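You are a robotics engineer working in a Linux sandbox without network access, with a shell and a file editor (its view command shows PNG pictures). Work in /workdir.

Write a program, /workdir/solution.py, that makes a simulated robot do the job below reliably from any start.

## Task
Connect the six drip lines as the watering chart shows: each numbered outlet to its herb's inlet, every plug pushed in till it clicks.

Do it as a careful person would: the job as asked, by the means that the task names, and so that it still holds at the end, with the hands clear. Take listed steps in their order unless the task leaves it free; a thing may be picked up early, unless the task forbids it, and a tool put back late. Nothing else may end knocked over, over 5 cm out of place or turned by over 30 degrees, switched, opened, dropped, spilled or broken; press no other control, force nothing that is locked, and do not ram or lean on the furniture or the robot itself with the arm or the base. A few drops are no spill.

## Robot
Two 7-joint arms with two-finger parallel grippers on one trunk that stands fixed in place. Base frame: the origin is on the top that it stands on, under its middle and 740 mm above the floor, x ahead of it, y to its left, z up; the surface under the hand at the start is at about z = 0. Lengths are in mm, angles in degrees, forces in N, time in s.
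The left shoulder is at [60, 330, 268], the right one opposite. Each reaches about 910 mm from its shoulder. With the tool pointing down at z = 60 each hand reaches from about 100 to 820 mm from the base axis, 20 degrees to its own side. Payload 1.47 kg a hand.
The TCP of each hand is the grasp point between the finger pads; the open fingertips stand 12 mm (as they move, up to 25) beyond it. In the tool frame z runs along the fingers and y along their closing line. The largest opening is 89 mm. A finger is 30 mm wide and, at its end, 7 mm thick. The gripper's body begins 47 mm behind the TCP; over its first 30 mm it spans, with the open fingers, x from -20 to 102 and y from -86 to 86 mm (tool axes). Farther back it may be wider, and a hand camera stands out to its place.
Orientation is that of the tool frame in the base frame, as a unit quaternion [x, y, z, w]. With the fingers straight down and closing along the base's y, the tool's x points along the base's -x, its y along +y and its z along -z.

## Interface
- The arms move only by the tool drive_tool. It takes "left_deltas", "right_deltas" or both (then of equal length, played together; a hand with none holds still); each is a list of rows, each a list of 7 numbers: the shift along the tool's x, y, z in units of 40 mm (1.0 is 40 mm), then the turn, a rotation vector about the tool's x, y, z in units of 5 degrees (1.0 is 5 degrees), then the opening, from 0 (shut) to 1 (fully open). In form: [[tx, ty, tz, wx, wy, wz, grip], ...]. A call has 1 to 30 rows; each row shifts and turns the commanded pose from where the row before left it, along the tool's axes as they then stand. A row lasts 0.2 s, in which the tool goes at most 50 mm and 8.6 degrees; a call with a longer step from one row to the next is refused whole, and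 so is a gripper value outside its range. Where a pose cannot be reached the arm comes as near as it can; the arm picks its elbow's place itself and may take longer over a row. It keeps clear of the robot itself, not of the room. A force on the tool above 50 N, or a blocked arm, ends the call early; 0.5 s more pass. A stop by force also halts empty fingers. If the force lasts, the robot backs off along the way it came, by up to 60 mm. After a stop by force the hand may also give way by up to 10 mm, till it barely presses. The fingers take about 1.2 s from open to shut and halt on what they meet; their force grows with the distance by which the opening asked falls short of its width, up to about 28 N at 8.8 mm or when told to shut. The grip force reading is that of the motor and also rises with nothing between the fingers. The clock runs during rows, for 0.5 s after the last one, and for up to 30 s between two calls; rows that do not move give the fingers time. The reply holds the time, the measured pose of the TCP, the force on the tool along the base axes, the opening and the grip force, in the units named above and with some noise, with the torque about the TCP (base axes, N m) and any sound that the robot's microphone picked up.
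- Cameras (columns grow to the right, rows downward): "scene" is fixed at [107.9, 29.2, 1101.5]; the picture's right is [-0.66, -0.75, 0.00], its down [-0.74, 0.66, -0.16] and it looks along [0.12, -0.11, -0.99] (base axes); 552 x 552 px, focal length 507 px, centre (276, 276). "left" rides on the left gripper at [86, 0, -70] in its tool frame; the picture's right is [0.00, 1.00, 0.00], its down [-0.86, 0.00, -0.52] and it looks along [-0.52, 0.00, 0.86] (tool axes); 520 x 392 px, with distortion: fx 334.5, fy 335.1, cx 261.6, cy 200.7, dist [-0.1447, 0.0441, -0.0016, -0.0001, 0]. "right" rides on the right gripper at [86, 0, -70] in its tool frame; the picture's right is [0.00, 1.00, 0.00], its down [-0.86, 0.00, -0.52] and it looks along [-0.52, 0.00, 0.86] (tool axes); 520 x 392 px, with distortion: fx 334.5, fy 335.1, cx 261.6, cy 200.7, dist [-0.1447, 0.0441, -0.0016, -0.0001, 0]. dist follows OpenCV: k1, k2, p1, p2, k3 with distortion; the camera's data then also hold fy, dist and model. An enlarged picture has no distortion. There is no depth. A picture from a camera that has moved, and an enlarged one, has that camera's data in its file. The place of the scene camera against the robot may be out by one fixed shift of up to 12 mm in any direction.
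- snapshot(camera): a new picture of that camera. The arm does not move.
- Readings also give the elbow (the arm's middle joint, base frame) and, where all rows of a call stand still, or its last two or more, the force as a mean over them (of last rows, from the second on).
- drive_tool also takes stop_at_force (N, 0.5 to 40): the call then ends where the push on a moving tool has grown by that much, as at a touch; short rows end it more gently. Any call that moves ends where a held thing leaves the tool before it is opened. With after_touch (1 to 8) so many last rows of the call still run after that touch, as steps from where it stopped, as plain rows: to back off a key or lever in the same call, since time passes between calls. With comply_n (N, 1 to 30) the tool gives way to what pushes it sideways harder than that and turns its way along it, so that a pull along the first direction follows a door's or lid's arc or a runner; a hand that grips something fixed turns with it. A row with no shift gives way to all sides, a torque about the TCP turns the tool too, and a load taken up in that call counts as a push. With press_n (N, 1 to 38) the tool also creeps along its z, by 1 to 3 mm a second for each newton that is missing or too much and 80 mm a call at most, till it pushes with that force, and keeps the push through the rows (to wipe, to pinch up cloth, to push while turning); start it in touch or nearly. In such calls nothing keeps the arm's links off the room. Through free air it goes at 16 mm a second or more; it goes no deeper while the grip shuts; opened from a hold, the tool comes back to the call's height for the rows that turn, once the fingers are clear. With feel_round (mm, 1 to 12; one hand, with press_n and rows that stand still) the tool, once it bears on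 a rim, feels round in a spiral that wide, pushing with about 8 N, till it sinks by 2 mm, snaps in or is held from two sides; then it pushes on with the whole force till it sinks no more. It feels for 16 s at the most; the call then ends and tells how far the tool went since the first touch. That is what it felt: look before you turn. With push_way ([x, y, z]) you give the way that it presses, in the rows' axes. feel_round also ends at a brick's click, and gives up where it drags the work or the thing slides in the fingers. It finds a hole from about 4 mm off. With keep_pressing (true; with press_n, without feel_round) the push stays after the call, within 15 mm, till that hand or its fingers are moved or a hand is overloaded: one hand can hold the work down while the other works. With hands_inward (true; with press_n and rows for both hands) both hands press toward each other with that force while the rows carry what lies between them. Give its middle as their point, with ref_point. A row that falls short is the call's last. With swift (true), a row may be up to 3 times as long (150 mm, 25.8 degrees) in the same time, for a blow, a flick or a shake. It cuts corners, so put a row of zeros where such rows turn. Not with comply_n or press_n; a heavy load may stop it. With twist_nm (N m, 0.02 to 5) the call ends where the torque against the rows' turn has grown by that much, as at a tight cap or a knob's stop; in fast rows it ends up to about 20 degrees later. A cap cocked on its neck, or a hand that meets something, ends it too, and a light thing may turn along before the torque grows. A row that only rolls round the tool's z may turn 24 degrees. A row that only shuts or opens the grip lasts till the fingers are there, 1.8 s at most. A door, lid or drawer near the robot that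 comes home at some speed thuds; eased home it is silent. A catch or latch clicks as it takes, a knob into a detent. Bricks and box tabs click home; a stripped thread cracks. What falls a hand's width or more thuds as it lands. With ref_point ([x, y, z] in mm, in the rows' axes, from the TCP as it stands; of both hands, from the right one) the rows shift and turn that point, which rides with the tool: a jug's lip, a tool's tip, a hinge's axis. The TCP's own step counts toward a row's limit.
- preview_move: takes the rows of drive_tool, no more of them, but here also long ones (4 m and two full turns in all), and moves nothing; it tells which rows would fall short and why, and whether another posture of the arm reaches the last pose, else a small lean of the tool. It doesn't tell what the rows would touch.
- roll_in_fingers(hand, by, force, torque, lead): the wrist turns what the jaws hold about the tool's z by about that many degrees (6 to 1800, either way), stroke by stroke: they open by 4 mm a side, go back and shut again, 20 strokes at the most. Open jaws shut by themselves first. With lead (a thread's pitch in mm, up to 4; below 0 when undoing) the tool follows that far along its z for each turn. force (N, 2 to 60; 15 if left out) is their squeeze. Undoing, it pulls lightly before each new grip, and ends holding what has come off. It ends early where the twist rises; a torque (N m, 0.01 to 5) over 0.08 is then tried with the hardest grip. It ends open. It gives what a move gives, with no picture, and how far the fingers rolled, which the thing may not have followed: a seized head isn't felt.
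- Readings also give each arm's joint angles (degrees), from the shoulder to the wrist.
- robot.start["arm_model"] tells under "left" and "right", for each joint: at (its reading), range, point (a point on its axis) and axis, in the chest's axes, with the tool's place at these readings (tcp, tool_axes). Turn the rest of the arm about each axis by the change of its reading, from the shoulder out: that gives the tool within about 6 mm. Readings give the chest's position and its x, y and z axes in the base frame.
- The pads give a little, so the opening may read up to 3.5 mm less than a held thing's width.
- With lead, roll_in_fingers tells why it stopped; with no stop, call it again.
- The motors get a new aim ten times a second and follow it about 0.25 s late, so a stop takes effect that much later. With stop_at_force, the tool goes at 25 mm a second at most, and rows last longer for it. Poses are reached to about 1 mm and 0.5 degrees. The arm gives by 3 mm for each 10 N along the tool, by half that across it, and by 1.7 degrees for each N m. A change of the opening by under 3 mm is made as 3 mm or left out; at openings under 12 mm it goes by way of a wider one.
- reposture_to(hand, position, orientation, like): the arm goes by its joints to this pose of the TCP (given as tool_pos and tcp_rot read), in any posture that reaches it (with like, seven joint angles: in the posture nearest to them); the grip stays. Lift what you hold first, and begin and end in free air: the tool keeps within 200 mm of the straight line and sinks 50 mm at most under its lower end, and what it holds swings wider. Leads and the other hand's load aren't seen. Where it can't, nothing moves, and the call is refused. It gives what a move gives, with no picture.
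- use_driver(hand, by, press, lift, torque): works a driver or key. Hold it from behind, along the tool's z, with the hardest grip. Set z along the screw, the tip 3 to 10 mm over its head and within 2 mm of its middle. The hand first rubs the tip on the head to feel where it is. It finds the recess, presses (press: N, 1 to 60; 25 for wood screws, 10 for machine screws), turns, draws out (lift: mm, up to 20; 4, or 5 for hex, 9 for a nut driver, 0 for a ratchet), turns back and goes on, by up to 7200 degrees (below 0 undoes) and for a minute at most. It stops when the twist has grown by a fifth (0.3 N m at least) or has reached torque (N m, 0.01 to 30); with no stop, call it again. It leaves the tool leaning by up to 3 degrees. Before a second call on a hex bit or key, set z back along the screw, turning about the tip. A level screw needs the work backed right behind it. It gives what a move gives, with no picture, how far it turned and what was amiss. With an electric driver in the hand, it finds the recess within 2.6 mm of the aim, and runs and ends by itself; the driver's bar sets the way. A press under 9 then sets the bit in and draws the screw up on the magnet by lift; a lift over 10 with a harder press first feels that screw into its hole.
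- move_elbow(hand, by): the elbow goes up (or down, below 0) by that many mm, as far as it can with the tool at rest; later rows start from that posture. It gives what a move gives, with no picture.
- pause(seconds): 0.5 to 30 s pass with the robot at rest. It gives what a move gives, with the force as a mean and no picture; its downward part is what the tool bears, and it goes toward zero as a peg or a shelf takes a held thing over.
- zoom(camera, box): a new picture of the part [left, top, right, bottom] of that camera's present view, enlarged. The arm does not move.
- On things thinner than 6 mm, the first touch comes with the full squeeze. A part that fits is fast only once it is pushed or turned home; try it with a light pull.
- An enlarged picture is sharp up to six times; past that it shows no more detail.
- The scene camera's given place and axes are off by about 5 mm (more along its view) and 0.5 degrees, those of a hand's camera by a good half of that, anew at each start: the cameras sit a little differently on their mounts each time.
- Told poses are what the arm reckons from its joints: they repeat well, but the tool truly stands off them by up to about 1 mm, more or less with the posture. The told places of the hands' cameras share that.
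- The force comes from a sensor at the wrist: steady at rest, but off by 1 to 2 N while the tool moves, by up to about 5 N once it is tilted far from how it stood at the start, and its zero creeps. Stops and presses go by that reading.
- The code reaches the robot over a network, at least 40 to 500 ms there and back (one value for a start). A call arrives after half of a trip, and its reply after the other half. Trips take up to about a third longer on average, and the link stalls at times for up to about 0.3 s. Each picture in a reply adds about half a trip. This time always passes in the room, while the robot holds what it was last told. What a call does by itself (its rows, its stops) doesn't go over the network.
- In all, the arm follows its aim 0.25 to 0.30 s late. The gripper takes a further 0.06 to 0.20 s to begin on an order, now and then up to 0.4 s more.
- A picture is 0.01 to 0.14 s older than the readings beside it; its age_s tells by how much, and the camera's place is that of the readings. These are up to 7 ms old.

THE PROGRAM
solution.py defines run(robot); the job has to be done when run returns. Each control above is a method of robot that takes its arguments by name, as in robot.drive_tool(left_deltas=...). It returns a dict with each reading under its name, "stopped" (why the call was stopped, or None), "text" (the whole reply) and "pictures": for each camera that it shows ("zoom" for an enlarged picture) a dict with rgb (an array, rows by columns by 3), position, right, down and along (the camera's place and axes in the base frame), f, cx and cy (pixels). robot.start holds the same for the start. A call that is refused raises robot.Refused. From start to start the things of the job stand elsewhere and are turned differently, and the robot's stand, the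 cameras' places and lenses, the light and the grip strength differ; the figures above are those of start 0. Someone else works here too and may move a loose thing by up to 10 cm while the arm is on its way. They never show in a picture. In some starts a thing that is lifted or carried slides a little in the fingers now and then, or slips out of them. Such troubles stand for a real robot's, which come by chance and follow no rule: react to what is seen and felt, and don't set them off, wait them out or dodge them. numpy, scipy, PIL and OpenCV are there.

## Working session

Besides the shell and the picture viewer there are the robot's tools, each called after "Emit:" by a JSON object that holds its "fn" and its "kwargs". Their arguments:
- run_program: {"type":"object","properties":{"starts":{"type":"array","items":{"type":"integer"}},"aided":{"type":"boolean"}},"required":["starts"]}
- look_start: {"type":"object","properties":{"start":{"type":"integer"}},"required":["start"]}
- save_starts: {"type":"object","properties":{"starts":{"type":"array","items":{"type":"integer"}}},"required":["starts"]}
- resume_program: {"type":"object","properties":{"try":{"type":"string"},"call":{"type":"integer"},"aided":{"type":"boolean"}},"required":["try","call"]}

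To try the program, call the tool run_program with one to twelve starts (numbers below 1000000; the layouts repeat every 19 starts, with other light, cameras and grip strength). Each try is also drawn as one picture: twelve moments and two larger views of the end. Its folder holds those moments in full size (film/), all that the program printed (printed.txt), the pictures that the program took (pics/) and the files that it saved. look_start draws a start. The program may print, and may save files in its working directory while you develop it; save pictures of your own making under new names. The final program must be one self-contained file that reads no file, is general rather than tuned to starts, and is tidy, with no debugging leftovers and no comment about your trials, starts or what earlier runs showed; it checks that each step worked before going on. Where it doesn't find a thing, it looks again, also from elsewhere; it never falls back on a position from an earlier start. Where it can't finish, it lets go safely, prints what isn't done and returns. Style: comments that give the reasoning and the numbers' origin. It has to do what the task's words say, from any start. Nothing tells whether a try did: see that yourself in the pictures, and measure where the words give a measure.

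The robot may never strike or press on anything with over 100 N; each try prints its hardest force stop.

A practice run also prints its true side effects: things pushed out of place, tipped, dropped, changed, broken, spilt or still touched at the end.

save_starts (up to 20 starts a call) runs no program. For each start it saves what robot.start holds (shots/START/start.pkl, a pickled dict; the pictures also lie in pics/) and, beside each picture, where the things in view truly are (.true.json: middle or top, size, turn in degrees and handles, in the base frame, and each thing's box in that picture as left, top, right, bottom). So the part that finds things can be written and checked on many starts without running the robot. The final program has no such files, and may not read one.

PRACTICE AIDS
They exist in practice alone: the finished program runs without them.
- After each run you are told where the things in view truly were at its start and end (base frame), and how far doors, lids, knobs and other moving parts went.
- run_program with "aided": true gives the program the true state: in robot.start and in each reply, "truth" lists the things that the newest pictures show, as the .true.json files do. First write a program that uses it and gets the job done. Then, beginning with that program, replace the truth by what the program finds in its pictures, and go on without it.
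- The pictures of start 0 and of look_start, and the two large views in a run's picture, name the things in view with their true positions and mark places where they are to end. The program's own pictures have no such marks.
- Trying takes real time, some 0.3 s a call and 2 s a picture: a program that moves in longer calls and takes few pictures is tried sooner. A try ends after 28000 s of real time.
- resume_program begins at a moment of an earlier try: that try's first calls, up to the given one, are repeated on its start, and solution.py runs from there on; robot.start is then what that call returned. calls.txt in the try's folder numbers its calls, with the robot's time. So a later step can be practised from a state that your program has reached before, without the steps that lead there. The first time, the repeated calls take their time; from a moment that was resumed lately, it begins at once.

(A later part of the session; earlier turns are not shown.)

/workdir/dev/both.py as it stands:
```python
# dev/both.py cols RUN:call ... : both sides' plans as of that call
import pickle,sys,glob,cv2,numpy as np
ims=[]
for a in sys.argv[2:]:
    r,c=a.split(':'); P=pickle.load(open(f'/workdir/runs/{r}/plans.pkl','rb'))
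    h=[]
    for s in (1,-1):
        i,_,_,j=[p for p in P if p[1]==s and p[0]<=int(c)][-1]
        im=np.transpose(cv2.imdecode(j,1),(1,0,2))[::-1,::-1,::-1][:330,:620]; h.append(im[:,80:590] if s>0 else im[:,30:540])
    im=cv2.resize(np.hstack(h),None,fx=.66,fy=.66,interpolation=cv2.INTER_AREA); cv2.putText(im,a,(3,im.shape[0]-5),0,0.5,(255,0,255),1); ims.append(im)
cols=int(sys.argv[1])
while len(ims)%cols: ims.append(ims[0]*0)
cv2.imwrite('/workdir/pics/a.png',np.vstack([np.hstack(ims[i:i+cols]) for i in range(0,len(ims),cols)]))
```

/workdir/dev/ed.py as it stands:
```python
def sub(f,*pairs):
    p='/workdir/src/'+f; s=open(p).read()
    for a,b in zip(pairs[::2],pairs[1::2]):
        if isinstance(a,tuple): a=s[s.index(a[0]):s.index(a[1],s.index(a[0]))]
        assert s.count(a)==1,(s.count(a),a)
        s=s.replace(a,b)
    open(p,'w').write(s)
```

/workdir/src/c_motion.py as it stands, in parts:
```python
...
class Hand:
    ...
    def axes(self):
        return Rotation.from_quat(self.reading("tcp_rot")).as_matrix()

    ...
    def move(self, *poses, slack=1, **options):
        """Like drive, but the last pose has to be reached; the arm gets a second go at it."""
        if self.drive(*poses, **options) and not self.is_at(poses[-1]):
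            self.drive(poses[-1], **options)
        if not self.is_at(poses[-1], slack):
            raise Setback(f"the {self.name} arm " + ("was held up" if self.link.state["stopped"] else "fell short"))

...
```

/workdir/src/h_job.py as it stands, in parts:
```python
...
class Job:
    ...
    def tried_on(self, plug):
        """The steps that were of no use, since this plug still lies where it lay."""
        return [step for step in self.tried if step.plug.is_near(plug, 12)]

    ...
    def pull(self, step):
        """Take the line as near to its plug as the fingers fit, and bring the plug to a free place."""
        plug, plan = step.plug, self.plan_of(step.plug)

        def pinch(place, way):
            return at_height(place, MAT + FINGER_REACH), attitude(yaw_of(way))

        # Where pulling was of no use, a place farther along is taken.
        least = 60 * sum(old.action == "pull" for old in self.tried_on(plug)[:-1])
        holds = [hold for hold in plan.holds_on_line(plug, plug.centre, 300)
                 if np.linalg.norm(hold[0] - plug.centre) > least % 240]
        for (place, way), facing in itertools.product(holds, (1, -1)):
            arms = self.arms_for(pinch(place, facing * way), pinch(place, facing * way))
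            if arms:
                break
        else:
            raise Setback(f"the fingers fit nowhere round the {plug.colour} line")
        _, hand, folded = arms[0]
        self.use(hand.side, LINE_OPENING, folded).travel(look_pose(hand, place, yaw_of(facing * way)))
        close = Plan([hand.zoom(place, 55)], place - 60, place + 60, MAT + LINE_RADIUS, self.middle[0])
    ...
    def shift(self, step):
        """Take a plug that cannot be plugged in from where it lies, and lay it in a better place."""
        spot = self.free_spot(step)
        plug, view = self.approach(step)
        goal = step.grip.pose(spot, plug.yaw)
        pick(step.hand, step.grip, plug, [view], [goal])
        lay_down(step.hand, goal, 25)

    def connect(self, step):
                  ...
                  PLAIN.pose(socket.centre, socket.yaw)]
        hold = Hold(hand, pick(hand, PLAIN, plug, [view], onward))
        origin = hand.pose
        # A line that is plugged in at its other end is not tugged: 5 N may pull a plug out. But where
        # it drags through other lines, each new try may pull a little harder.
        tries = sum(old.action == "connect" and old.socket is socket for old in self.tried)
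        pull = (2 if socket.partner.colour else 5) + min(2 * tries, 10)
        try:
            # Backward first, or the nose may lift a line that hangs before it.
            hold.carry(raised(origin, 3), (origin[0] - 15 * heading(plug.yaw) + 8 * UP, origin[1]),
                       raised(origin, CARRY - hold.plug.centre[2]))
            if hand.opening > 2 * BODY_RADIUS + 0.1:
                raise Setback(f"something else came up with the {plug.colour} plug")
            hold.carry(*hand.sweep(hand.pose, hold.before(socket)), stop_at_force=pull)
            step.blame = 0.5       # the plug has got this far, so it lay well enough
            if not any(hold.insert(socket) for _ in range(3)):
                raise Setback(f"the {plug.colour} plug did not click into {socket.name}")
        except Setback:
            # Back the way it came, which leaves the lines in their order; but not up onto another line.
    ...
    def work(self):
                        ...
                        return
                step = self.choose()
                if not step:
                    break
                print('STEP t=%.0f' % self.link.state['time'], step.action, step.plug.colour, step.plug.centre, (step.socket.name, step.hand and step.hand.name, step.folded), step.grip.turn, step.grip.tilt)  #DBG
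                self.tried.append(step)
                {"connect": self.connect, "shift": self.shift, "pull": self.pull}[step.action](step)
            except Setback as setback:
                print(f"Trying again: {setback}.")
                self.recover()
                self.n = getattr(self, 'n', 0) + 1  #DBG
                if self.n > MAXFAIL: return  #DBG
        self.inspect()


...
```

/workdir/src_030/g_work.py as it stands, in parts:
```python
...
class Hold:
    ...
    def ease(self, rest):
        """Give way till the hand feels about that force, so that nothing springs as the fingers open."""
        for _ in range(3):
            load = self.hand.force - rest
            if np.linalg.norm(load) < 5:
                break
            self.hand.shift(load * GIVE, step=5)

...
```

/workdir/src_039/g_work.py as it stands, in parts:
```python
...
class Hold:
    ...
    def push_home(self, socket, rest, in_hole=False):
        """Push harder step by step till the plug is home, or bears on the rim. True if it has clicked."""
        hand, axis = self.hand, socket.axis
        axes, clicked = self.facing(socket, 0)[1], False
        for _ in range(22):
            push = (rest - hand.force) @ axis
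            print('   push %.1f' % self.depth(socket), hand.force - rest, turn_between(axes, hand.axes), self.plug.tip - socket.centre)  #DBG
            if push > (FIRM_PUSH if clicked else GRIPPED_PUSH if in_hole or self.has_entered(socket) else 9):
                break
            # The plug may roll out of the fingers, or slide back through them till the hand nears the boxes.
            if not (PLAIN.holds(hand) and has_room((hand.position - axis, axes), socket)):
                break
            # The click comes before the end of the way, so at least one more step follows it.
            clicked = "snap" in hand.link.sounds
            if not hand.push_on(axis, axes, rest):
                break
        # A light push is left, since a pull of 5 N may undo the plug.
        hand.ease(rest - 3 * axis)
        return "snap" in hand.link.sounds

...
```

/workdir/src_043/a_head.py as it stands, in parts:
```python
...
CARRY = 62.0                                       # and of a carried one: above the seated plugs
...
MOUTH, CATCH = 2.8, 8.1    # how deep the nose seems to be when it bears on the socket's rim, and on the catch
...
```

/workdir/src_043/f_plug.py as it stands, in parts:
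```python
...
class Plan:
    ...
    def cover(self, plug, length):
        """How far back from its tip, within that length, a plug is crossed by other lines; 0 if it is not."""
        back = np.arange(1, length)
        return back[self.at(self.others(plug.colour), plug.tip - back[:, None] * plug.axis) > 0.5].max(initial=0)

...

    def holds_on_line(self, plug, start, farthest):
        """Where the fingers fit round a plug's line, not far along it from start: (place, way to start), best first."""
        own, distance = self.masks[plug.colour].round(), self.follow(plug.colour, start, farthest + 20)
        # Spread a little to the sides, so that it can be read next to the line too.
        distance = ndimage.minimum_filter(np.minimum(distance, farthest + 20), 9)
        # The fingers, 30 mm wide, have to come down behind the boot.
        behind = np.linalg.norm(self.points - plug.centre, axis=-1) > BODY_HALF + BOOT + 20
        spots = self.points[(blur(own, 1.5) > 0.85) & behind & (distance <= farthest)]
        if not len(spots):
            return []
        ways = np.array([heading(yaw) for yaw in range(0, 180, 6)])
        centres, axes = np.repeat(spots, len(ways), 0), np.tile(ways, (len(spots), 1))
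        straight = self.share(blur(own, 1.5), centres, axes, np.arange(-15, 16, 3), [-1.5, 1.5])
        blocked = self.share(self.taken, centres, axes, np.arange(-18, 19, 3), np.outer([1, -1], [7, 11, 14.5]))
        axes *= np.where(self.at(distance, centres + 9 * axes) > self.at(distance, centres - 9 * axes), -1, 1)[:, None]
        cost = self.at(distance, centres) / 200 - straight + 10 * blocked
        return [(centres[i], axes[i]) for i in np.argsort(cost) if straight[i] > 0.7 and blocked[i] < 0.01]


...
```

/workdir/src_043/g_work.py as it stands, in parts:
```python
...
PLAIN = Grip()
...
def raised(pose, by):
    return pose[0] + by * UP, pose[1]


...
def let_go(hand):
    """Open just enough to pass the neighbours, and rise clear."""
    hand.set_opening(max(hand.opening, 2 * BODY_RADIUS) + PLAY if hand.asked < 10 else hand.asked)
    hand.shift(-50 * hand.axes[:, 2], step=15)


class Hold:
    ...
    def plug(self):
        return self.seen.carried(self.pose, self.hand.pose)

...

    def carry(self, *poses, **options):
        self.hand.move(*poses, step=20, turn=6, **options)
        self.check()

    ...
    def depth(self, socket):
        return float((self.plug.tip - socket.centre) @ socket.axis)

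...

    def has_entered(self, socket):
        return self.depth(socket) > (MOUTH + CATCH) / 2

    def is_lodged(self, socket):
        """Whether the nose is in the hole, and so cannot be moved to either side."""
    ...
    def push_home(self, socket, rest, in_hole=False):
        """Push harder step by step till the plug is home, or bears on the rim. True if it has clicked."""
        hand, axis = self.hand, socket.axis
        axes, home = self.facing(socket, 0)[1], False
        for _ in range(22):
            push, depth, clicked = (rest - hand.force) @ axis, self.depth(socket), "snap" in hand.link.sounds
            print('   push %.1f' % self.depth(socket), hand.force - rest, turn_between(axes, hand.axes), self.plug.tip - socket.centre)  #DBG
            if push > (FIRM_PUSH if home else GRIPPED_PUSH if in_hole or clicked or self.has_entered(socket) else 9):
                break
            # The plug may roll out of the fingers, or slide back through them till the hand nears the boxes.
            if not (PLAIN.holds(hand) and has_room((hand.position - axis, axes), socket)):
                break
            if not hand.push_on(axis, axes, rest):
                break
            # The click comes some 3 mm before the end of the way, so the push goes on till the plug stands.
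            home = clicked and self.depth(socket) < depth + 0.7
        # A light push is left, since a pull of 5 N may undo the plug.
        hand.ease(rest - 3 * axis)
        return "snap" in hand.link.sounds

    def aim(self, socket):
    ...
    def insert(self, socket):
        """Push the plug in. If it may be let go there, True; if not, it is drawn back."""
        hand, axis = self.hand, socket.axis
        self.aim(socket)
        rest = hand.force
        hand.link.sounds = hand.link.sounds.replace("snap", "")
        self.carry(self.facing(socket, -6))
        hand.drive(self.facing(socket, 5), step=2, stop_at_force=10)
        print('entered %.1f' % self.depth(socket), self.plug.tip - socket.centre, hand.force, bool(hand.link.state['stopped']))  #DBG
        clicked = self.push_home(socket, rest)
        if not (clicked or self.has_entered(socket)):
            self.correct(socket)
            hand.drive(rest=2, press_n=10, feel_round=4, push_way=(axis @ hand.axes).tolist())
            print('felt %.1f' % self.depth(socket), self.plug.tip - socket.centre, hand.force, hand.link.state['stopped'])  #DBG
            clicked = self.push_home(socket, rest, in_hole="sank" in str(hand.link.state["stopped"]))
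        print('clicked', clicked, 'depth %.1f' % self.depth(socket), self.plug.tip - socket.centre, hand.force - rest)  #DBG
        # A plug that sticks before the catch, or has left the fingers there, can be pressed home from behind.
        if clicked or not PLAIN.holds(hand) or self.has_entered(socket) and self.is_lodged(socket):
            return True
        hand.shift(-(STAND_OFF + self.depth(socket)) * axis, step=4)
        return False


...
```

```bash
cd /workdir && cat src/c_motion.py
```

```text
# ------------------------------------------------------------------ motion

class Link:
    """The robot, its newest readings and what it has heard, shared by both hands."""

    def __init__(self, robot):
        self.robot = robot
        self.state = dict(robot.start)
        self.sounds = ""

    def call(self, control, **arguments):
        try:
            reply = getattr(self.robot, control)(**arguments)
        except self.robot.Refused as refusal:
            raise Setback(f"{control} was refused: {refusal}") from None
        if "left_tool_pos" in reply:
            self.state = reply
        self.sounds += str(reply.get("heard") or "")
        if reply.get('heard'): print('heard', reply['heard'])  #DBG
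        return reply


class Hand:
    """One arm with its gripper and camera, driven in base coordinates.

    With the wrist in its usual posture the elbow cannot bend enough for plugs
    near the arm's foot. With the wrist folded under it can, but the reach is
    shorter. So the posture is chosen anew for each plug.
    """

    def __init__(self, link, name):
        self.link, self.name = link, name
        self.side = 1 if name == "left" else -1
        start = link.robot.start
        self.model = start["arm_model"][name]
        self.chest = np.array(start["chest position"]), np.array(start["chest axes"]).T
        self.foot = at_height(self.chest[0] + self.chest[1] @ self.model["point"][0], 0)
        self.parking = self.pose_at(PARKED[False])
        self.asked = self.opening
        self.mount_error = np.zeros(3)
        # The camera's model in the tool's frame, to aim pictures before they are taken.
        self.camera = self.snapshot()
        position, axes = self.pose
        self.camera.eye = (self.camera.eye - position) @ axes
        self.camera.axes = axes.T @ self.camera.axes

    def reading(self, name):
        return np.array(self.link.state[f"{self.name}_{name}"], float)

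    @property
    def position(self):
        return self.reading("tool_pos")

    @property
    def axes(self):
        return Rotation.from_quat(self.reading("tcp_rot")).as_matrix()

    @property
    def pose(self):
        return self.position, self.axes

    @property
    def joints(self):
        return self.reading("joint angles")

    @property
    def opening(self):
        return float(self.reading("opening"))

    @property
    def force(self):
        return self.reading("ft_force")

    @property
    def folded(self):
        return bool(abs(self.joints[4]) > 90 and self.joints[5] < 0)

    @property
    def is_wedged(self):
        """With two joints at their stops, the arm has too few left to go straight."""
        return (np.abs(self.joints[:, None] - self.model["range"]) < 5).sum() >= 2

    def rows(self, way):
        grip = float(np.clip(self.asked / FULL_OPENING, 0, 1))
        return [np.round([*((q - p) @ a / 40), *(turn_between(a, b) / 5), grip], 6).tolist()
                for (p, a), (q, b) in zip(way, way[1:])]

    def drive(self, *poses, step=35.0, turn=8.0, rest=0, **options):
        """Go straight through poses in rows of at most step and turn. True unless stopped."""
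        way = [self.pose]
        for pose in poses:
            way += between(way[-1], pose, step, turn)
        rows = self.rows(way + way[-1:] * rest)
        for i in range(0, len(rows), 30):
            if self.link.call("drive_tool", **{f"{self.name}_deltas": rows[i:i + 30]}, **options)["stopped"]:
                return False
        return True

    def reaches(self, *poses):
        way = [self.pose]
        for pose in poses:
            way += self.sweep(way[-1], pose)
        reply = self.link.call("preview_move", **{f"{self.name}_deltas": self.rows(way)})
        if "fall short" in reply["text"]: print(reply["text"], self.joints)  #DBG
        return "fall short" not in reply["text"]

    def shift(self, by, **options):
        return self.drive((self.position + by, self.axes), **options)

    def is_at(self, pose, slack=1):
        return (np.linalg.norm(pose[0] - self.position) < 4 * slack
                and np.linalg.norm(turn_between(self.axes, pose[1])) < 2 * slack)

    def move(self, *poses, slack=1, **options):
        """Like drive, but the last pose has to be reached; the arm gets a second go at it."""
        if self.drive(*poses, **options) and not self.is_at(poses[-1]):
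            self.drive(poses[-1], **options)
        if not self.is_at(poses[-1], slack):
            raise Setback(f"the {self.name} arm " + ("was held up" if self.link.state["stopped"] else "fell short"))

    def set_opening(self, opening):
        self.asked = opening
        return self.drive(rest=1)

    def push_on(self, way, axes, rest):
        """One more short step of a push. Under load the arm bends sideways too, which this steers against."""
        load = self.force - rest
        return self.drive((self.position + 2.5 * way + (load - load @ way * way) * GIVE, axes), step=2)

    def ease(self, rest):
        """Give way till the hand feels about that force, so that nothing springs as the fingers open."""
        for _ in range(3):
            load = self.force - rest
            if np.linalg.norm(load) < 5:
                break
            self.shift(load * GIVE, step=5)

    def arm_line(self, pose):
        """From the arm's foot to under its wrist."""
        return at_height(pose[0] - WRIST * pose[1][:, 2] - self.foot, 0)

    def twist(self, pose, folded, near=None):
        """The last joint's angle at a pose with the elbow up, counted within half a turn of near.

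        With that joint at 0 the camera looks toward the arm's foot, or about away
        from it if the wrist is folded.
        """
        near = MID_TWIST[folded] if near is None else near
        yaw = yaw_of(pose[1][:, 1]) - 90 - yaw_of(self.arm_line(pose))
        return near + wrap(self.side * yaw + (20 if folded else -180) - near)

    def turning(self, start, goal, folded, twist=None):
        """The change of yaw from start to goal, taken the way round that keeps the last joint off its stop."""
        return (wrap(yaw_of(self.arm_line(goal)) - yaw_of(self.arm_line(start)))
                + self.side * (self.twist(goal, folded) - self.twist(start, folded, twist)))

    def sweep(self, start, goal, twist=None):
        """Poses that lead from start to goal, less than half a turn apart."""
        angle = self.turning(start, goal, self.folded, twist)
        parts = int(abs(angle) // 150) + 1
        return [(start[0] + (goal[0] - start[0]) * t, about_z(angle * t) @ start[1])
                for t in np.arange(1, parts) / parts] + [goal]

    def effort(self, start, goal, folded):
        """A cost for carrying something from start to goal in one posture; infinite if it is out of reach."""
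        spans = [np.linalg.norm(self.arm_line(pose)) for pose in (start, goal)]
        twists = [self.twist(pose, folded) for pose in (start, goal)]
        near, far = REACH[folded]
        if not all(near < span < (far if abs(twist) < 170 else 400) for span, twist in zip(spans, twists)):
            return np.inf
        # The other arm stands in the way from about 200 mm beyond the middle, and round its foot.
        if self.side * start[0][1] < -200 or np.linalg.norm(start[0] - self.foot * [1, -1, 1]) < 220:
            return np.inf
        # Looking at the start takes some more twist, and the hand must keep off the arm's own foot.
        outline = start[0] + HAND_CORNERS @ start[1].T - self.foot
        if abs(twists[0] - MID_TWIST[folded]) > 162 or np.linalg.norm(outline[:, :2], axis=1).min() < 72:
            return np.inf
        return abs(self.turning(start, goal, folded)) / 90 + spans[0] / 60 + spans[1] / 200 + folded

    def travel(self, goal):
        """Bring the empty hand about to a pose, by way of the free lane between the arms' feet and the rig."""
        if self.is_at(goal):
            return
        here, axes = self.pose
        height = max(LANE_HEIGHT, min(here[2], goal[0][2]))
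        enter, leave = (np.array([self.foot[0] + LANE, here[1] + t * (goal[0][1] - here[1]), height])
                        for t in (0.15, 0.85))
        self.move((at_height(here, max(here[2], 100)), axes), (enter, axes),
                  *self.sweep((enter, axes), (leave, goal[1]), self.joints[6]), goal, step=45.0, slack=6)

    def pose_at(self, joints):
        position, axes = np.array(self.model["tcp"]), np.array(self.model["tool_axes"]).T
        for i in reversed(range(7)):
            turn = Rotation.from_rotvec(unit(self.model["axis"][i]) * (joints[i] - self.model["at"][i]), True)
            position = turn.apply(position - self.model["point"][i]) + self.model["point"][i]
            axes = turn.as_matrix() @ axes
        return self.chest[0] + self.chest[1] @ position, self.chest[1] @ axes

    def hop(self, joints):
        """Go to a posture by joints, in stages so short that the hand cannot stray on its way."""
        stages = int(np.abs(joints - self.joints).max() // 50) + 1
        for stage in np.linspace(self.joints, joints, stages + 1)[1:]:
            position, axes = self.pose_at(stage)
            # The robot's search for a way is a matter of chance, so a refusal is not final.
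            for _ in range(5):
                with contextlib.suppress(Setback):
                    self.link.call("reposture_to", hand=self.name, position=position.tolist(), like=stage.tolist(),
                                   orientation=Rotation.from_matrix(axes).as_quat().tolist())
                    break
            print('   hop', self.name, stage.round(), self.joints.round(), self.position.round(), _)  #DBG
            if not self.is_at((position, axes), 2):
                raise Setback(f"the {self.name} arm did not change its posture")

    def climb(self):
        """Bring the TCP straight to the parking place with the least turn of the joints, however the hand leans."""
        low, high = (np.array(self.model["range"]) + [12, -12]).T      # postures at a stop are refused
        for position in np.linspace(self.position, self.parking[0], 5)[1:]:
            now = np.clip(self.joints, low, high)
            self.hop(least_squares(lambda joints: np.r_[self.pose_at(joints)[0] - position, joints - now],
                                   now, bounds=(low, high)).x)

    def settle(self, folded):
        """Take a known posture if the wrist has to be turned over or the elbow has wandered off.

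        This is done high above the mat, where the swinging hand meets nothing.
        """
        if self.is_wedged:
            self.climb()
        elif folded == self.folded and abs(self.joints[2]) < 90 and self.reading("elbow")[2] > 420:
            return
        else:
            print('settle', self.name, folded, self.joints, self.reading('elbow'))  #DBG
            self.travel(self.parking)
        if abs(self.joints[2]) > 90:
            # The shoulder has turned over. With the upper arm upright its first and third
            # joint are in line, and can be unwound against each other with the hand at rest.
            upright = PARKED[self.folded] * [1, 0, 1, 0, 1, 1, 1] + [0, 0, 0, 85, 0, 0, 0]
            wound = np.array([1, 0, -1, 0, 0, 0, 0])
            self.hop(upright + wound * ((self.joints - upright) @ wound) / 2)
            self.hop(upright)
        self.hop(PARKED[self.folded])
        if folded != self.folded:
            self.hop(HALF_FOLDED)
            self.hop(PARKED[folded])

    def pose_for_eye(self, eye, axes):
        """The tool pose that puts the camera at eye."""
        return np.asarray(eye, float) - axes @ self.camera.eye, axes

    def snapshot(self):
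        picture = self.link.call("snapshot", camera=self.name)["pictures"][self.name]
        return View(picture, self.axes @ self.mount_error)

    def zoom(self, points, around=0.0):
        """An enlarged picture of the points and of so many mm around them."""
        local = (np.reshape(points, (-1, 3)) - self.position) @ self.axes - self.mount_error
        size = self.camera.size
        uv = np.clip(self.camera.project(local), 0, size)
        rim = around * self.camera.focal / np.linalg.norm(local - self.camera.eye, axis=1).min()
        low, high = np.maximum(uv.min(0) - rim, 0), np.minimum(uv.max(0) + rim, size)
        span = size * np.clip(((high - low) / size).max(), 1 / 6, 1)
        corner = np.clip((low + high - span) / 2, 0, size - span)
        box = [int(round(v)) for v in (*corner, *(corner + span))]
        picture = self.link.call("zoom", camera=self.name, box=box)["pictures"]["zoom"]
        return View(picture, self.axes @ self.mount_error)
```

```bash
cd /workdir && for s in 153 131 151 138; do echo == $s; grep -E "STEP|Trying" runs/044_start$s/printed.txt | sed -E "s/ from the left//; s/STEP t=[0-9]+ //; s/Trying again: /   !! /; s/ +9\.\]/]/" | cut -c1-100; done; python3 dev/both.py 2 $(for s in 151 152 153 154 141 168 164 129 131 138; do echo 044_start$s:5000; done)
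```

```text
== 153
[32] shift white [372. 279.] ('outlet 4', 'left', False) -90 12
[53] connect white [343. 307.] ('outlet 4', 'left', False) 0 7.0
[94] connect orange [ 317. -415.] ('outlet 3', 'right', False) 0 7.0
[129] shift orange [341. 194.] ('inlet 1', 'left', False) 180 7.0
[151] shift orange [351. 230.] ('inlet 1', 'left', False) 180 7.0
[174] connect green [ 255. -312.] ('outlet 5', 'right', False) 0 7.0
[210] connect yellow [ 269. -406.] ('outlet 1', 'right', False) 0 7.0
[246] pull red [211. 193.] ('outlet 2', None, False) 0 7.0
[262] shift yellow [305. 233.] ('inlet 2', 'left', True) -90 12
[298] pull blue [237. 280.] ('outlet 2', None, False) 0 7.0
[328] connect blue [250. 248.] ('outlet 2', 'left', False) 0 7.0
[364] connect red [256. 184.] ('outlet 6', 'left', False) 0 7.0
[403] connect blue [ 215. -363.] ('inlet 4', 'right', True) 0 7.0
[458] shift orange [353. 273.] ('inlet 1', 'left', False) 0 7.0
[478] connect green [323. 289.] ('inlet 3', 'left', False) 0 7.0
[515] connect red [ 243. -440.] ('inlet 5', 'right', True) 0 7.0
[563] connect yellow [260. 297.] ('inlet 2', 'left', True) 0 7.0
[619] connect orange [296. 353.] ('inlet 1', 'left', False) 0 7.0
[679] pull white [ 354. -342.] ('inlet 6', None, False) 0 7.0
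[679]    !! the fingers fit nowhere round the white line.
[685] pull white [ 354. -342.] ('inlet 6', None, False) 0 7.0
[685]    !! the fingers fit nowhere round the white line.
[693] shift white [ 354. -342.] ('inlet 6', 'right', False) 90 12
[714] pull white [ 347. -364.] ('inlet 6', None, False) 0 7.0
[720]    !! the fingers came down on a plug.
[729] connect white [ 348. -366.] ('inlet 6', 'right', False) 0 7.0
== 131
[32] connect white [372. 281.] ('outlet 4', 'left', False) 0 7.0
[70] pull white [ 426. -457.] ('inlet 6', None, False) 0 7.0
[70]    !! the fingers fit nowhere round the white line.
[76] pull white [ 425. -456.] ('inlet 6', None, False) 0 7.0
[76]    !! the fingers fit nowhere round the white line.
[84] connect green [332. 278.] ('outlet 2', 'left', False) 0 7.0
[120] pull white [ 425. -457.] ('inlet 6', None, False) 0 7.0
[138] shift white [ 397. -423.] ('inlet 6', 'right', False) 0 16
[159] connect orange [ 363. -417.] ('outlet 3', 'right', False) 0 7.0
[195] connect yellow [ 268. -415.] ('outlet 5', 'right', False) 0 7.0
[231] shift blue [240. 283.] ('outlet 6', 'left', True) 180 7.0
[266] shift blue [252. 260.] ('outlet 6', 'left', True) 180 7.0
[301] connect blue [254. 262.] ('outlet 6', 'left', False) 0 7.0
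[339] connect red [ 204. -360.] ('outlet 1', 'right', True) 0 7.0
[374]    !! the fingers find no room at the red plug.
[389] shift red [ 203. -360.] ('outlet 1', 'right', True) 0 7.0
[424] connect red [ 244. -437.] ('outlet 1', 'right', True) 0 7.0
[475] connect green [ 330. -360.] ('inlet 4', 'right', False) 0 7.0
[512] connect yellow [254. 206.] ('inlet 3', 'left', False) 0 7.0
[548] connect blue [ 248. -372.] ('inlet 5', 'right', True) 0 7.0
[596] connect red [217. 211.] ('inlet 2', 'left', False) 0 7.0
[633] connect white [ 203. -475.] ('inlet 6', 'right', True) 0 7.0
[660]    !! the white plug sits badly in the fingers.
[674] connect orange [311. 213.] ('inlet 1', 'left', False) 0 7.0
[701]    !! the fingers find no room at the orange plug.
[710] connect white [ 208. -477.] ('inlet 6', 'right', True) 0 7.0
[784] shift orange [308. 210.] ('inlet 1', 'left', True) 180 7.0
[817] connect orange [291. 237.] ('inlet 1', 'left', False) 0 7.0
== 151
[33] shift white [ 423. -428.] ('outlet 3', 'right', False) 80 12
[53] connect white [370. 197.] ('outlet 4', 'left', False) 0 7.0
[90] shift orange [ 352. -515.] ('outlet 3', 'right', False) 180 7.0
[112] shift white [ 429. -536.] ('inlet 6', 'right', False) 80 12
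[119]    !! the right arm was held up.
[128] pull white [ 429. -536.] ('inlet 6', None, False) 0 7.0
[146] shift white [ 413. -508.] ('inlet 6', 'right', False) 80 12
[170] connect green [319. 182.] ('outlet 2', 'left', False) 0 7.0
[207] connect orange [ 312. -521.] ('outlet 3', 'right', False) 0 7.0
[242] shift yellow [ 273. -517.] ('outlet 5', 'right', True) 90 12
[276] connect yellow [259. -27.] ('outlet 6', 'right', True) 0 7.0
[287]    !! the right arm fell short.
[303] shift yellow [260. -27.] ('outlet 6', 'right', False) -90 12
[324] shift yellow [ 278. -569.] ('outlet 5', 'right', False) -90 12
[344] connect yellow [281. -27.] ('outlet 6', 'left', False) 0 7.0
[394] connect red [ 205. -503.] ('outlet 5', 'right', True) 0 7.0
[453] connect blue [ 240. -426.] ('outlet 1', 'right', True) 0 7.0
[488]    !! the fingers find no room at the blue plug.
[504] shift blue [ 240. -425.] ('outlet 1', 'right', True) 90 12
[538] connect blue [ 262. -455.] ('outlet 1', 'right', False) 0 7.0
[577] connect red [217. 187.] ('inlet 3', 'left', False) 0 7.0
[613] connect green [ 287. -541.] ('inlet 4', 'right', False) 0 7.0
[649] connect blue [250. 170.] ('inlet 2', 'left', False) 0 7.0
[685] connect orange [326. 149.] ('inlet 1', 'left', False) 0 7.0
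[722] shift yellow [ 267. -576.] ('inlet 5', 'right', False) -90 12
[742] connect yellow [ 302. -596.] ('inlet 5', 'right', False) 0 7.0
[778] connect white [ 246. -576.] ('inlet 6', 'right', False) 0 7.0
== 138
[33] connect white [363. 180.] ('outlet 4', 'left', False) 0 7.0
[70] pull orange [ 342. -502.] ('outlet 3', None, False) 0 7.0
[87] connect orange [ 317. -541.] ('outlet 3', 'right', False) 0 7.0
[124] connect green [ 292. -489.] ('outlet 5', 'right', False) 0 7.0
[162] connect yellow [ 252. -498.] ('outlet 1', 'right', False) 0 7.0
[198] connect red [218. 116.] ('outlet 2', 'left', False) 0 7.0
[225]    !! the fingers find no room at the red plug.
[234] shift yellow [278. 234.] ('inlet 2', 'left', False) 180 7.0
[256] shift yellow [313. 224.] ('inlet 2', 'left', False) 0 7.0
[284] shift yellow [335. 260.] ('inlet 2', 'left', False) 0 7.0
[304] connect blue [250. 184.] ('outlet 2', 'left', False) 0 7.0
[332]    !! the fingers find no room at the blue plug.
[341] shift yellow [339. 299.] ('inlet 2', 'left', False) 0 7.0
[362] pull blue [247. 183.] ('outlet 2', None, False) 0 7.0
[387] connect blue [303. 193.] ('outlet 2', 'left', False) 0 7.0
[423] shift red [214. 110.] ('outlet 6', 'left', False) 0 7.0
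[444] connect red [264. 110.] ('outlet 6', 'left', False) 0 7.0
[483] connect blue [ 239. -464.] ('inlet 4', 'right', True) 0 7.0
[530] connect green [301. 130.] ('inlet 3', 'left', False) 0 7.0
[566] connect yellow [250. 252.] ('inlet 2', 'left', False) 0 7.0
[608]    !! the yellow plug sits badly in the fingers.
[615] connect yellow [226. 245.] ('inlet 2', 'left', False) 0 7.0
[651] connect red [ 238. -515.] ('inlet 5', 'right', False) 0 7.0
[687] connect orange [342.  66.] ('inlet 1', 'left', False) 0 7.0
[723] shift white [ 356. -473.] ('inlet 6', 'right', False) 180 7.0
[745] connect white [ 312. -481.] ('inlet 6', 'right', False) 0 7.0
```

View /workdir/pics/a.png

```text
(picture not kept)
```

```bash
cd /workdir && for r in 039 043 044; do echo -n "$r: "; for d in runs/${r}_start*; do grep -E "STEP" $d/printed.txt | grep -E "\[ ?4[0-9][0-9]\." | head -1 | sed -E "s|^|${d#runs/???_start} |; s/STEP t=[0-9]+ //; s/\(.*//" | tr '\n' ';'; done; echo; done; cat src/a_head.py | sed -n 20,89p; python3 dev/both.py 2 044_start157:72 044_start138:70 044_start131:70 044_start151:90 044_start141:100 044_start153:94 044_start152:80 044_start168:80 044_start120:80 044_start164:80
```

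```text
039: 131 [366] shift white [ 430. -478.    9.] ;132 [343] pull white [ 429. -561.    9.] ;
043: 151 [33] shift white [ 423. -428.    9.] ;152 [433] pull white [ 419. -473.    9.] ;168 [1249] pull orange [414. -33.   9.] ;
044: 131 [70] pull white [ 426. -457.    9.] ;151 [33] shift white [ 423. -428.    9.] ;157 [72] shift white [ 431. -560.    9.] ;
import cv2
import numpy as np
from scipy import ndimage
from scipy.optimize import least_squares, linear_sum_assignment
from scipy.spatial.transform import Rotation

UP = np.array([0.0, 0.0, 1.0])

# The gripper (data sheet, and its outline as the hand camera sees it; tool axes).
FULL_OPENING = 88.8
FINGER_REACH = 25.0        # from the TCP to the tips when nearly shut
HEEL = np.array([14.4, 0.0, FINGER_REACH])         # the tips' corner on the camera's side
HAND_CORNERS = np.array([  # what stands out when nearly shut: tips, knuckles, camera, a box in front
    [x, y * side, z] for side in (1, -1) for x, y, z in
    ((-15, 17, 25), (15, 17, 25), (-20, 62, -50), (20, 62, -50), (110, 25, -60), (-55, 15, -77))])
FINGER_EDGES = np.array([  # of one open finger: pad's far side, pad's end, tip, back
    [[-14.4, 44.4, 7.0], [-14.4, 44.4, -16.0]],
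    [[-10.0, 44.4, 10.7], [11.0, 44.4, 10.7]],
    [[13.2, 47.5, 12.6], [13.2, 51.5, 12.6]],
    [[13.2, 53.4, 9.0], [13.2, 53.4, -2.0]]])

# The arms (from their joint model). The keys tell whether the wrist is folded under.
WRIST = 247.0              # from the TCP back to the wrist
REACH = {False: (208, 715), True: (120, 555)}      # of the wrist from the arm's foot, hand low
# The middle of the last joint's working range. The outer inlets need it past its stop at -175
# degrees; within 400 mm of its foot the arm makes up for that by swinging its elbow.
MID_TWIST = {False: -48, True: 0}
PARKED = {False: np.array([17, -54, -20, 138, -16, 94, -86]), True: np.array([46, -30, -40, 120, 161, -83, 102])}
HALF_FOLDED = np.array([25, -50, -25, 135, 75, 0, 0])      # wrist straight, hand about level
LANE, LANE_HEIGHT = 240.0, 200.0                   # hands travel so far before the feet and so high

# A plug, measured in close pictures: a hexagonal body, a nose before it, a boot behind.
BODY_HALF = 13.0
BODY_RADIUS = 8.08         # to a corner; 14 mm across the flats
NOSE = 12.0
BOOT, BOOT_RADIUS = 10.0, 4.5
LINE_RADIUS = 3.0
HUES = {"red": 357, "orange": 18, "yellow": 49, "green": 132, "blue": 222}
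COLOURS = (*HUES, "white")

# A socket: a dark hole with a thin white rim, inside a brass ring (radii).
RIM, RING_INNER, RING_OUTER = 3.6, 5.7, 8.2

# How a plug is held. The hand leans back, or the box on its front would meet the plants before
# the plug is home. It leans no more than that, since the fingers' heels stand on the mat and
# their pads must still reach below the body's widest edge. The body stands 8 mm proud of them.
TILT = 7.0
PLAY = 4.8                                         # by so much the fingers open wider than the body
MAT = 2.0                                          # the mat's thickness
LYING = MAT + 7.0                                  # height of a lying plug's axis
CARRY = 62.0                                       # and of a carried one: above the seated plugs
LINE_OPENING = 13.0
TANGLE = 180.0             # up to so far to each side of the outlets, the lines that are plugged in lie in loops
OVERHANG = 50.0            # and so far out from the face they hang in the air, above whatever lies there

# Plugging in.
STAGING = 70.0             # so far short of its seat a held plug can be turned freely
STAND_OFF = 14.0           # from here the camera sees the whole ring above the nose
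MOUTH, CATCH = 2.8, 8.1    # how deep the nose seems to be when it bears on the socket's rim, and on the catch
CLICKED, FLUSH = 4.5, 1.3  # the widest gap between body and face of a plug past the catch, and of one that is home
FIRM_PUSH = 18.0           # about what the catch takes
GRIPPED_PUSH = 26.0        # from here on a plug slides back through the fingers
HARDEST_PUSH = 36.0        # plugs take up to about 35 N, and the arm stops at 50
GIVE = np.array([0.5, 0.2, 0.2])                   # mm per N that the arm yields, along the base's axes


class Setback(Exception):
    """A step did not work. The job looks again and tries another way."""
```

View /workdir/pics/a.png

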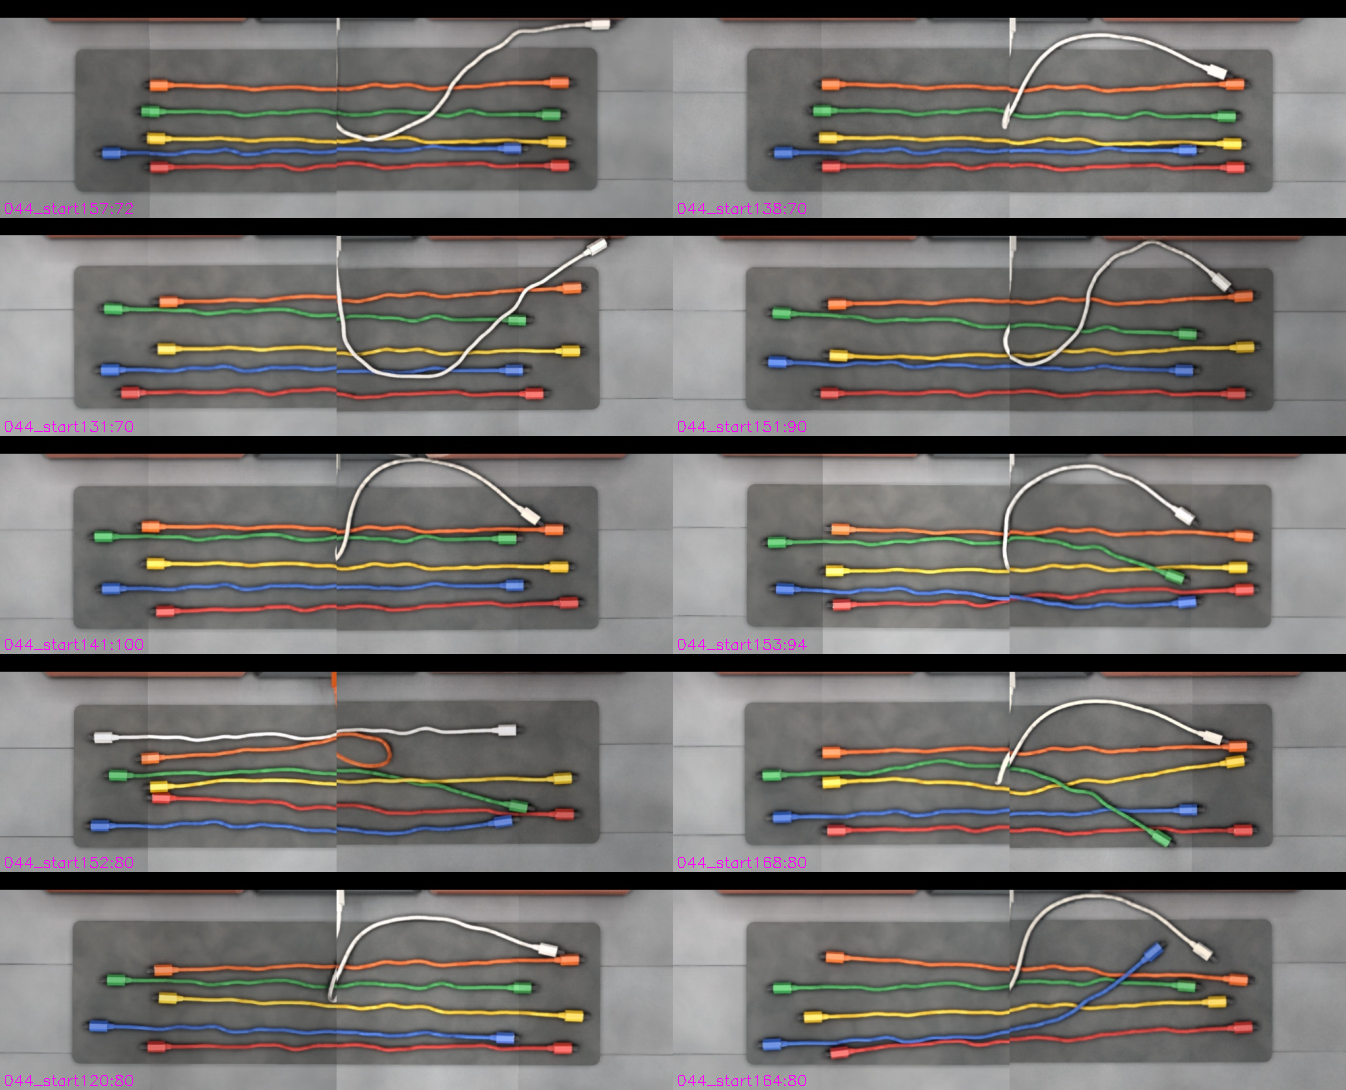

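```bash
cd /workdir && python3 - <<'E'
exec(open('/workdir/dev/ed.py').read())
sub('g_work.py','''        """Push harder step by step till the plug is home, or bears on the rim. True if it has clicked."""''',
'''        """Push harder step by step till the plug is home. False if it bore on the rim, and so got no full push."""''')
sub('g_work.py','''        # A light push is left, since a pull of 5 N may undo the plug.
        hand.ease(rest - 3 * axis)
        return "snap" in hand.link.sounds
''','''        entered = self.has_entered(socket)
        # A light push is left, since a pull of 5 N may undo the plug.
        hand.ease(rest - 3 * axis)
        return entered
''')
sub('g_work.py','''    def has_entered(self, socket):
        return self.depth(socket) > (MOUTH + CATCH) / 2
''','''    @property
    def clicked(self):
        return "snap" in self.hand.link.sounds

    def has_entered(self, socket):
        return self.clicked or self.depth(socket) > (MOUTH + CATCH) / 2
''')
sub('g_work.py','''            push, depth, clicked = (rest - hand.force) @ axis, self.depth(socket), "snap" in hand.link.sounds
''','''            push, depth = (rest - hand.force) @ axis, self.depth(socket)
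''')
sub('g_work.py','''GRIPPED_PUSH if in_hole or clicked or self.has_entered(socket) else 9''','''GRIPPED_PUSH if in_hole or self.has_entered(socket) else 9''')
sub('g_work.py','''            home = clicked and self''','''            home = self.clicked and self''')
sub('g_work.py','''        clicked = self.push_home(socket, rest)
        if not (clicked or self.has_entered(socket)):
''','''        pushed = self.push_home(socket, rest)
        # The nose may slip off the rim into the hole as the hand gives way. If not, it feels for it.
        if not (pushed or self.has_entered(socket)):
''')
sub('g_work.py','''            clicked = self.push_home(socket, rest, in_hole="sank" in str(hand.link.state["stopped"]))
        print('clicked', clicked,''','''        pushed = pushed or self.push_home(socket, rest, in_hole="sank" in str(hand.link.state["stopped"]))
        print('clicked', self.clicked, pushed,''')
sub('g_work.py','''        if clicked or not PLAIN.holds(hand) or self.has_entered(socket) and self.is_lodged(socket):''',
'''        if self.clicked or not PLAIN.holds(hand) or pushed and self.is_lodged(socket):''')
sub('g_work.py','''    def carry(self, *poses, **options):
        self.hand.move(*poses, step=20, turn=6, **options)''','''    def carry(self, *poses, step=20, **options):
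        self.hand.move(*poses, step=step, turn=6, **options)''')
sub('g_work.py','''    hand.shift(-50 * hand.axes[:, 2], step=15)''','''    hand.shift(-50 * hand.axes[:, 2], step=8)''')
sub('h_job.py','''            # Backward first, or the nose may lift a line that hangs before it.
''','''            # Backward first, or the nose may lift a line that hangs before it. And slowly: near
            # its foot the arm swings its shoulder far for a short way, and would stray into the mat.
''')
sub('h_job.py','''                       raised(origin, CARRY - hold.plug.centre[2]))''','''                       raised(origin, CARRY - hold.plug.centre[2]), step=4)''')
# crowded holds
sub('f_plug.py','''    def holds_on_line(self, plug, start, farthest):
        """Where the fingers fit round a plug's line, not far along it from start: (place, way to start), best first."""
''','''    def holds_on_line(self, plug, start, farthest, crowded):
        """Where the fingers fit round a plug's line, not far along it from start: (place, way to start), best first.

        Crowded is the share of the ground under the fingers that other lines may cover.
        """
''')
sub('f_plug.py','''if straight[i] > 0.7 and blocked[i] < 0.01]''','''if straight[i] > 0.7 and blocked[i] < crowded]''')
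sub('f_plug.py','''- straight + 10 * blocked''','''- straight + blocked / max(crowded, 0.1)''')
sub('h_job.py',('''        # Where pulling was of no use, a place farther along is taken.''','''        for (place, way), facing in itertools.product(holds, (1, -1)):'''),
'''        # Where pulling was of no use, a more crowded place or one farther along is taken, by turns.
        futile = sum(old.action == "pull" for old in self.tried_on(plug)[:-1])
        crowded, least = 0.01 + 0.1 * min(futile, 3), 60 * (futile // 2 % 4)
        holds = [hold for hold in plan.holds_on_line(plug, plug.centre, 300, crowded)
                 if np.linalg.norm(hold[0] - plug.centre) > least]
''')
E
cat dev/ed.py; sed -n '/    def pull/,/hand.set_opening(LINE_RADIUS)/p' src/h_job.py; cat dev/mkgo.py dev/t_go.py
```

```text
def sub(f,*pairs):
    p='/workdir/src/'+f; s=open(p).read()
    for a,b in zip(pairs[::2],pairs[1::2]):
        if isinstance(a,tuple): a=s[s.index(a[0]):s.index(a[1],s.index(a[0]))]
        assert s.count(a)==1,(s.count(a),a)
        s=s.replace(a,b)
    open(p,'w').write(s)
    def pull(self, step):
        """Take the line as near to its plug as the fingers fit, and bring the plug to a free place."""
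        plug, plan = step.plug, self.plan_of(step.plug)

        def pinch(place, way):
            return at_height(place, MAT + FINGER_REACH), attitude(yaw_of(way))

        # Where pulling was of no use, a more crowded place or one farther along is taken, by turns.
        futile = sum(old.action == "pull" for old in self.tried_on(plug)[:-1])
        crowded, least = 0.01 + 0.1 * min(futile, 3), 60 * (futile // 2 % 4)
        holds = [hold for hold in plan.holds_on_line(plug, plug.centre, 300, crowded)
                 if np.linalg.norm(hold[0] - plug.centre) > least]
        for (place, way), facing in itertools.product(holds, (1, -1)):
            arms = self.arms_for(pinch(place, facing * way), pinch(place, facing * way))
            if arms:
                break
        else:
            raise Setback(f"the fingers fit nowhere round the {plug.colour} line")
        _, hand, folded = arms[0]
        self.use(hand.side, LINE_OPENING, folded).travel(look_pose(hand, place, yaw_of(facing * way)))
        close = Plan([hand.zoom(place, 55)], place - 60, place + 60, MAT + LINE_RADIUS, self.middle[0])
        holds = [(spot, along * np.sign(along @ way)) for spot, along in close.holds_on_line(plug, place, 30)]
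        holds = [(spot, along) for spot, along in holds if is_clear(pinch(spot, facing * along), self.middle)]
        if not holds:
            raise Setback(f"the fingers do not fit round the {plug.colour} line")
        place, way = holds[0]
        if not any(reach_down(hand, pinch(place, facing * way)) for _ in range(2)):
            raise Setback(f"the fingers find no room at the {plug.colour} line")
        hand.set_opening(LINE_RADIUS)
# dev/mkgo.py y:colour ... : harness that surveys anew, takes these sockets as filled, and goes on with the job
import sys
F={int(a.split(':')[0]):a.split(':')[1] for a in sys.argv[1:]}
mid=int(input())
open('/workdir/dev/t_go.py','w').write(f'''
def _survey(self, stagger, first):
    for side in (1, -1):
        hand = self.use(side); own = []
        for y in (535, 380, 225, 70):
            aim = np.array([440, side * y, 230]); yaw = side * max(side * yaw_of(aim - hand.foot) + 5, 0)
            hand.travel(hand.pose_for_eye(aim - 200 * heading(yaw), attitude(yaw, 22))); own.append(hand.snapshot())
        hand.mount_error = mount_error(hand.camera, own); print('mount', hand.mount_error)
    ys = [390, 290, 190, 90, 54, 18, -18, -54, -90, -190, -290, -390]
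    S = self.sockets = [Socket(np.array([439.5, {mid} + y, 42.3]), heading(0), f'socket {{{mid} + y}}', abs(y) < 100) for y in ys]
    for a, b in ((3, 1), (4, 9), (5, 0), (6, 11), (7, 2), (8, 10)): S[a].partner, S[b].partner = S[b], S[a]
    for s in S: s.colour = {F}.get(int(s.centre[1]))
    self.middle = np.array([439.5, {mid}, 42.3])
Job.survey = _survey
''')

def _survey(self, stagger, first):
    for side in (1, -1):
        hand = self.use(side); own = []
        for y in (535, 380, 225, 70):
            aim = np.array([440, side * y, 230]); yaw = side * max(side * yaw_of(aim - hand.foot) + 5, 0)
            hand.travel(hand.pose_for_eye(aim - 200 * heading(yaw), attitude(yaw, 22))); own.append(hand.snapshot())
        hand.mount_error = mount_error(hand.camera, own); print('mount', hand.mount_error)
    ys = [390, 290, 190, 90, 54, 18, -18, -54, -90, -190, -290, -390]
    S = self.sockets = [Socket(np.array([439.5, -60 + y, 42.3]), heading(0), f'socket {-60 + y}', abs(y) < 100) for y in ys]
    for a, b in ((3, 1), (4, 9), (5, 0), (6, 11), (7, 2), (8, 10)): S[a].partner, S[b].partner = S[b], S[a]
    for s in S: s.colour = {-6: 'green', -42: 'white', -114: 'orange'}.get(int(s.centre[1]))
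    self.middle = np.array([439.5, -60, 42.3])
Job.survey = _survey
```

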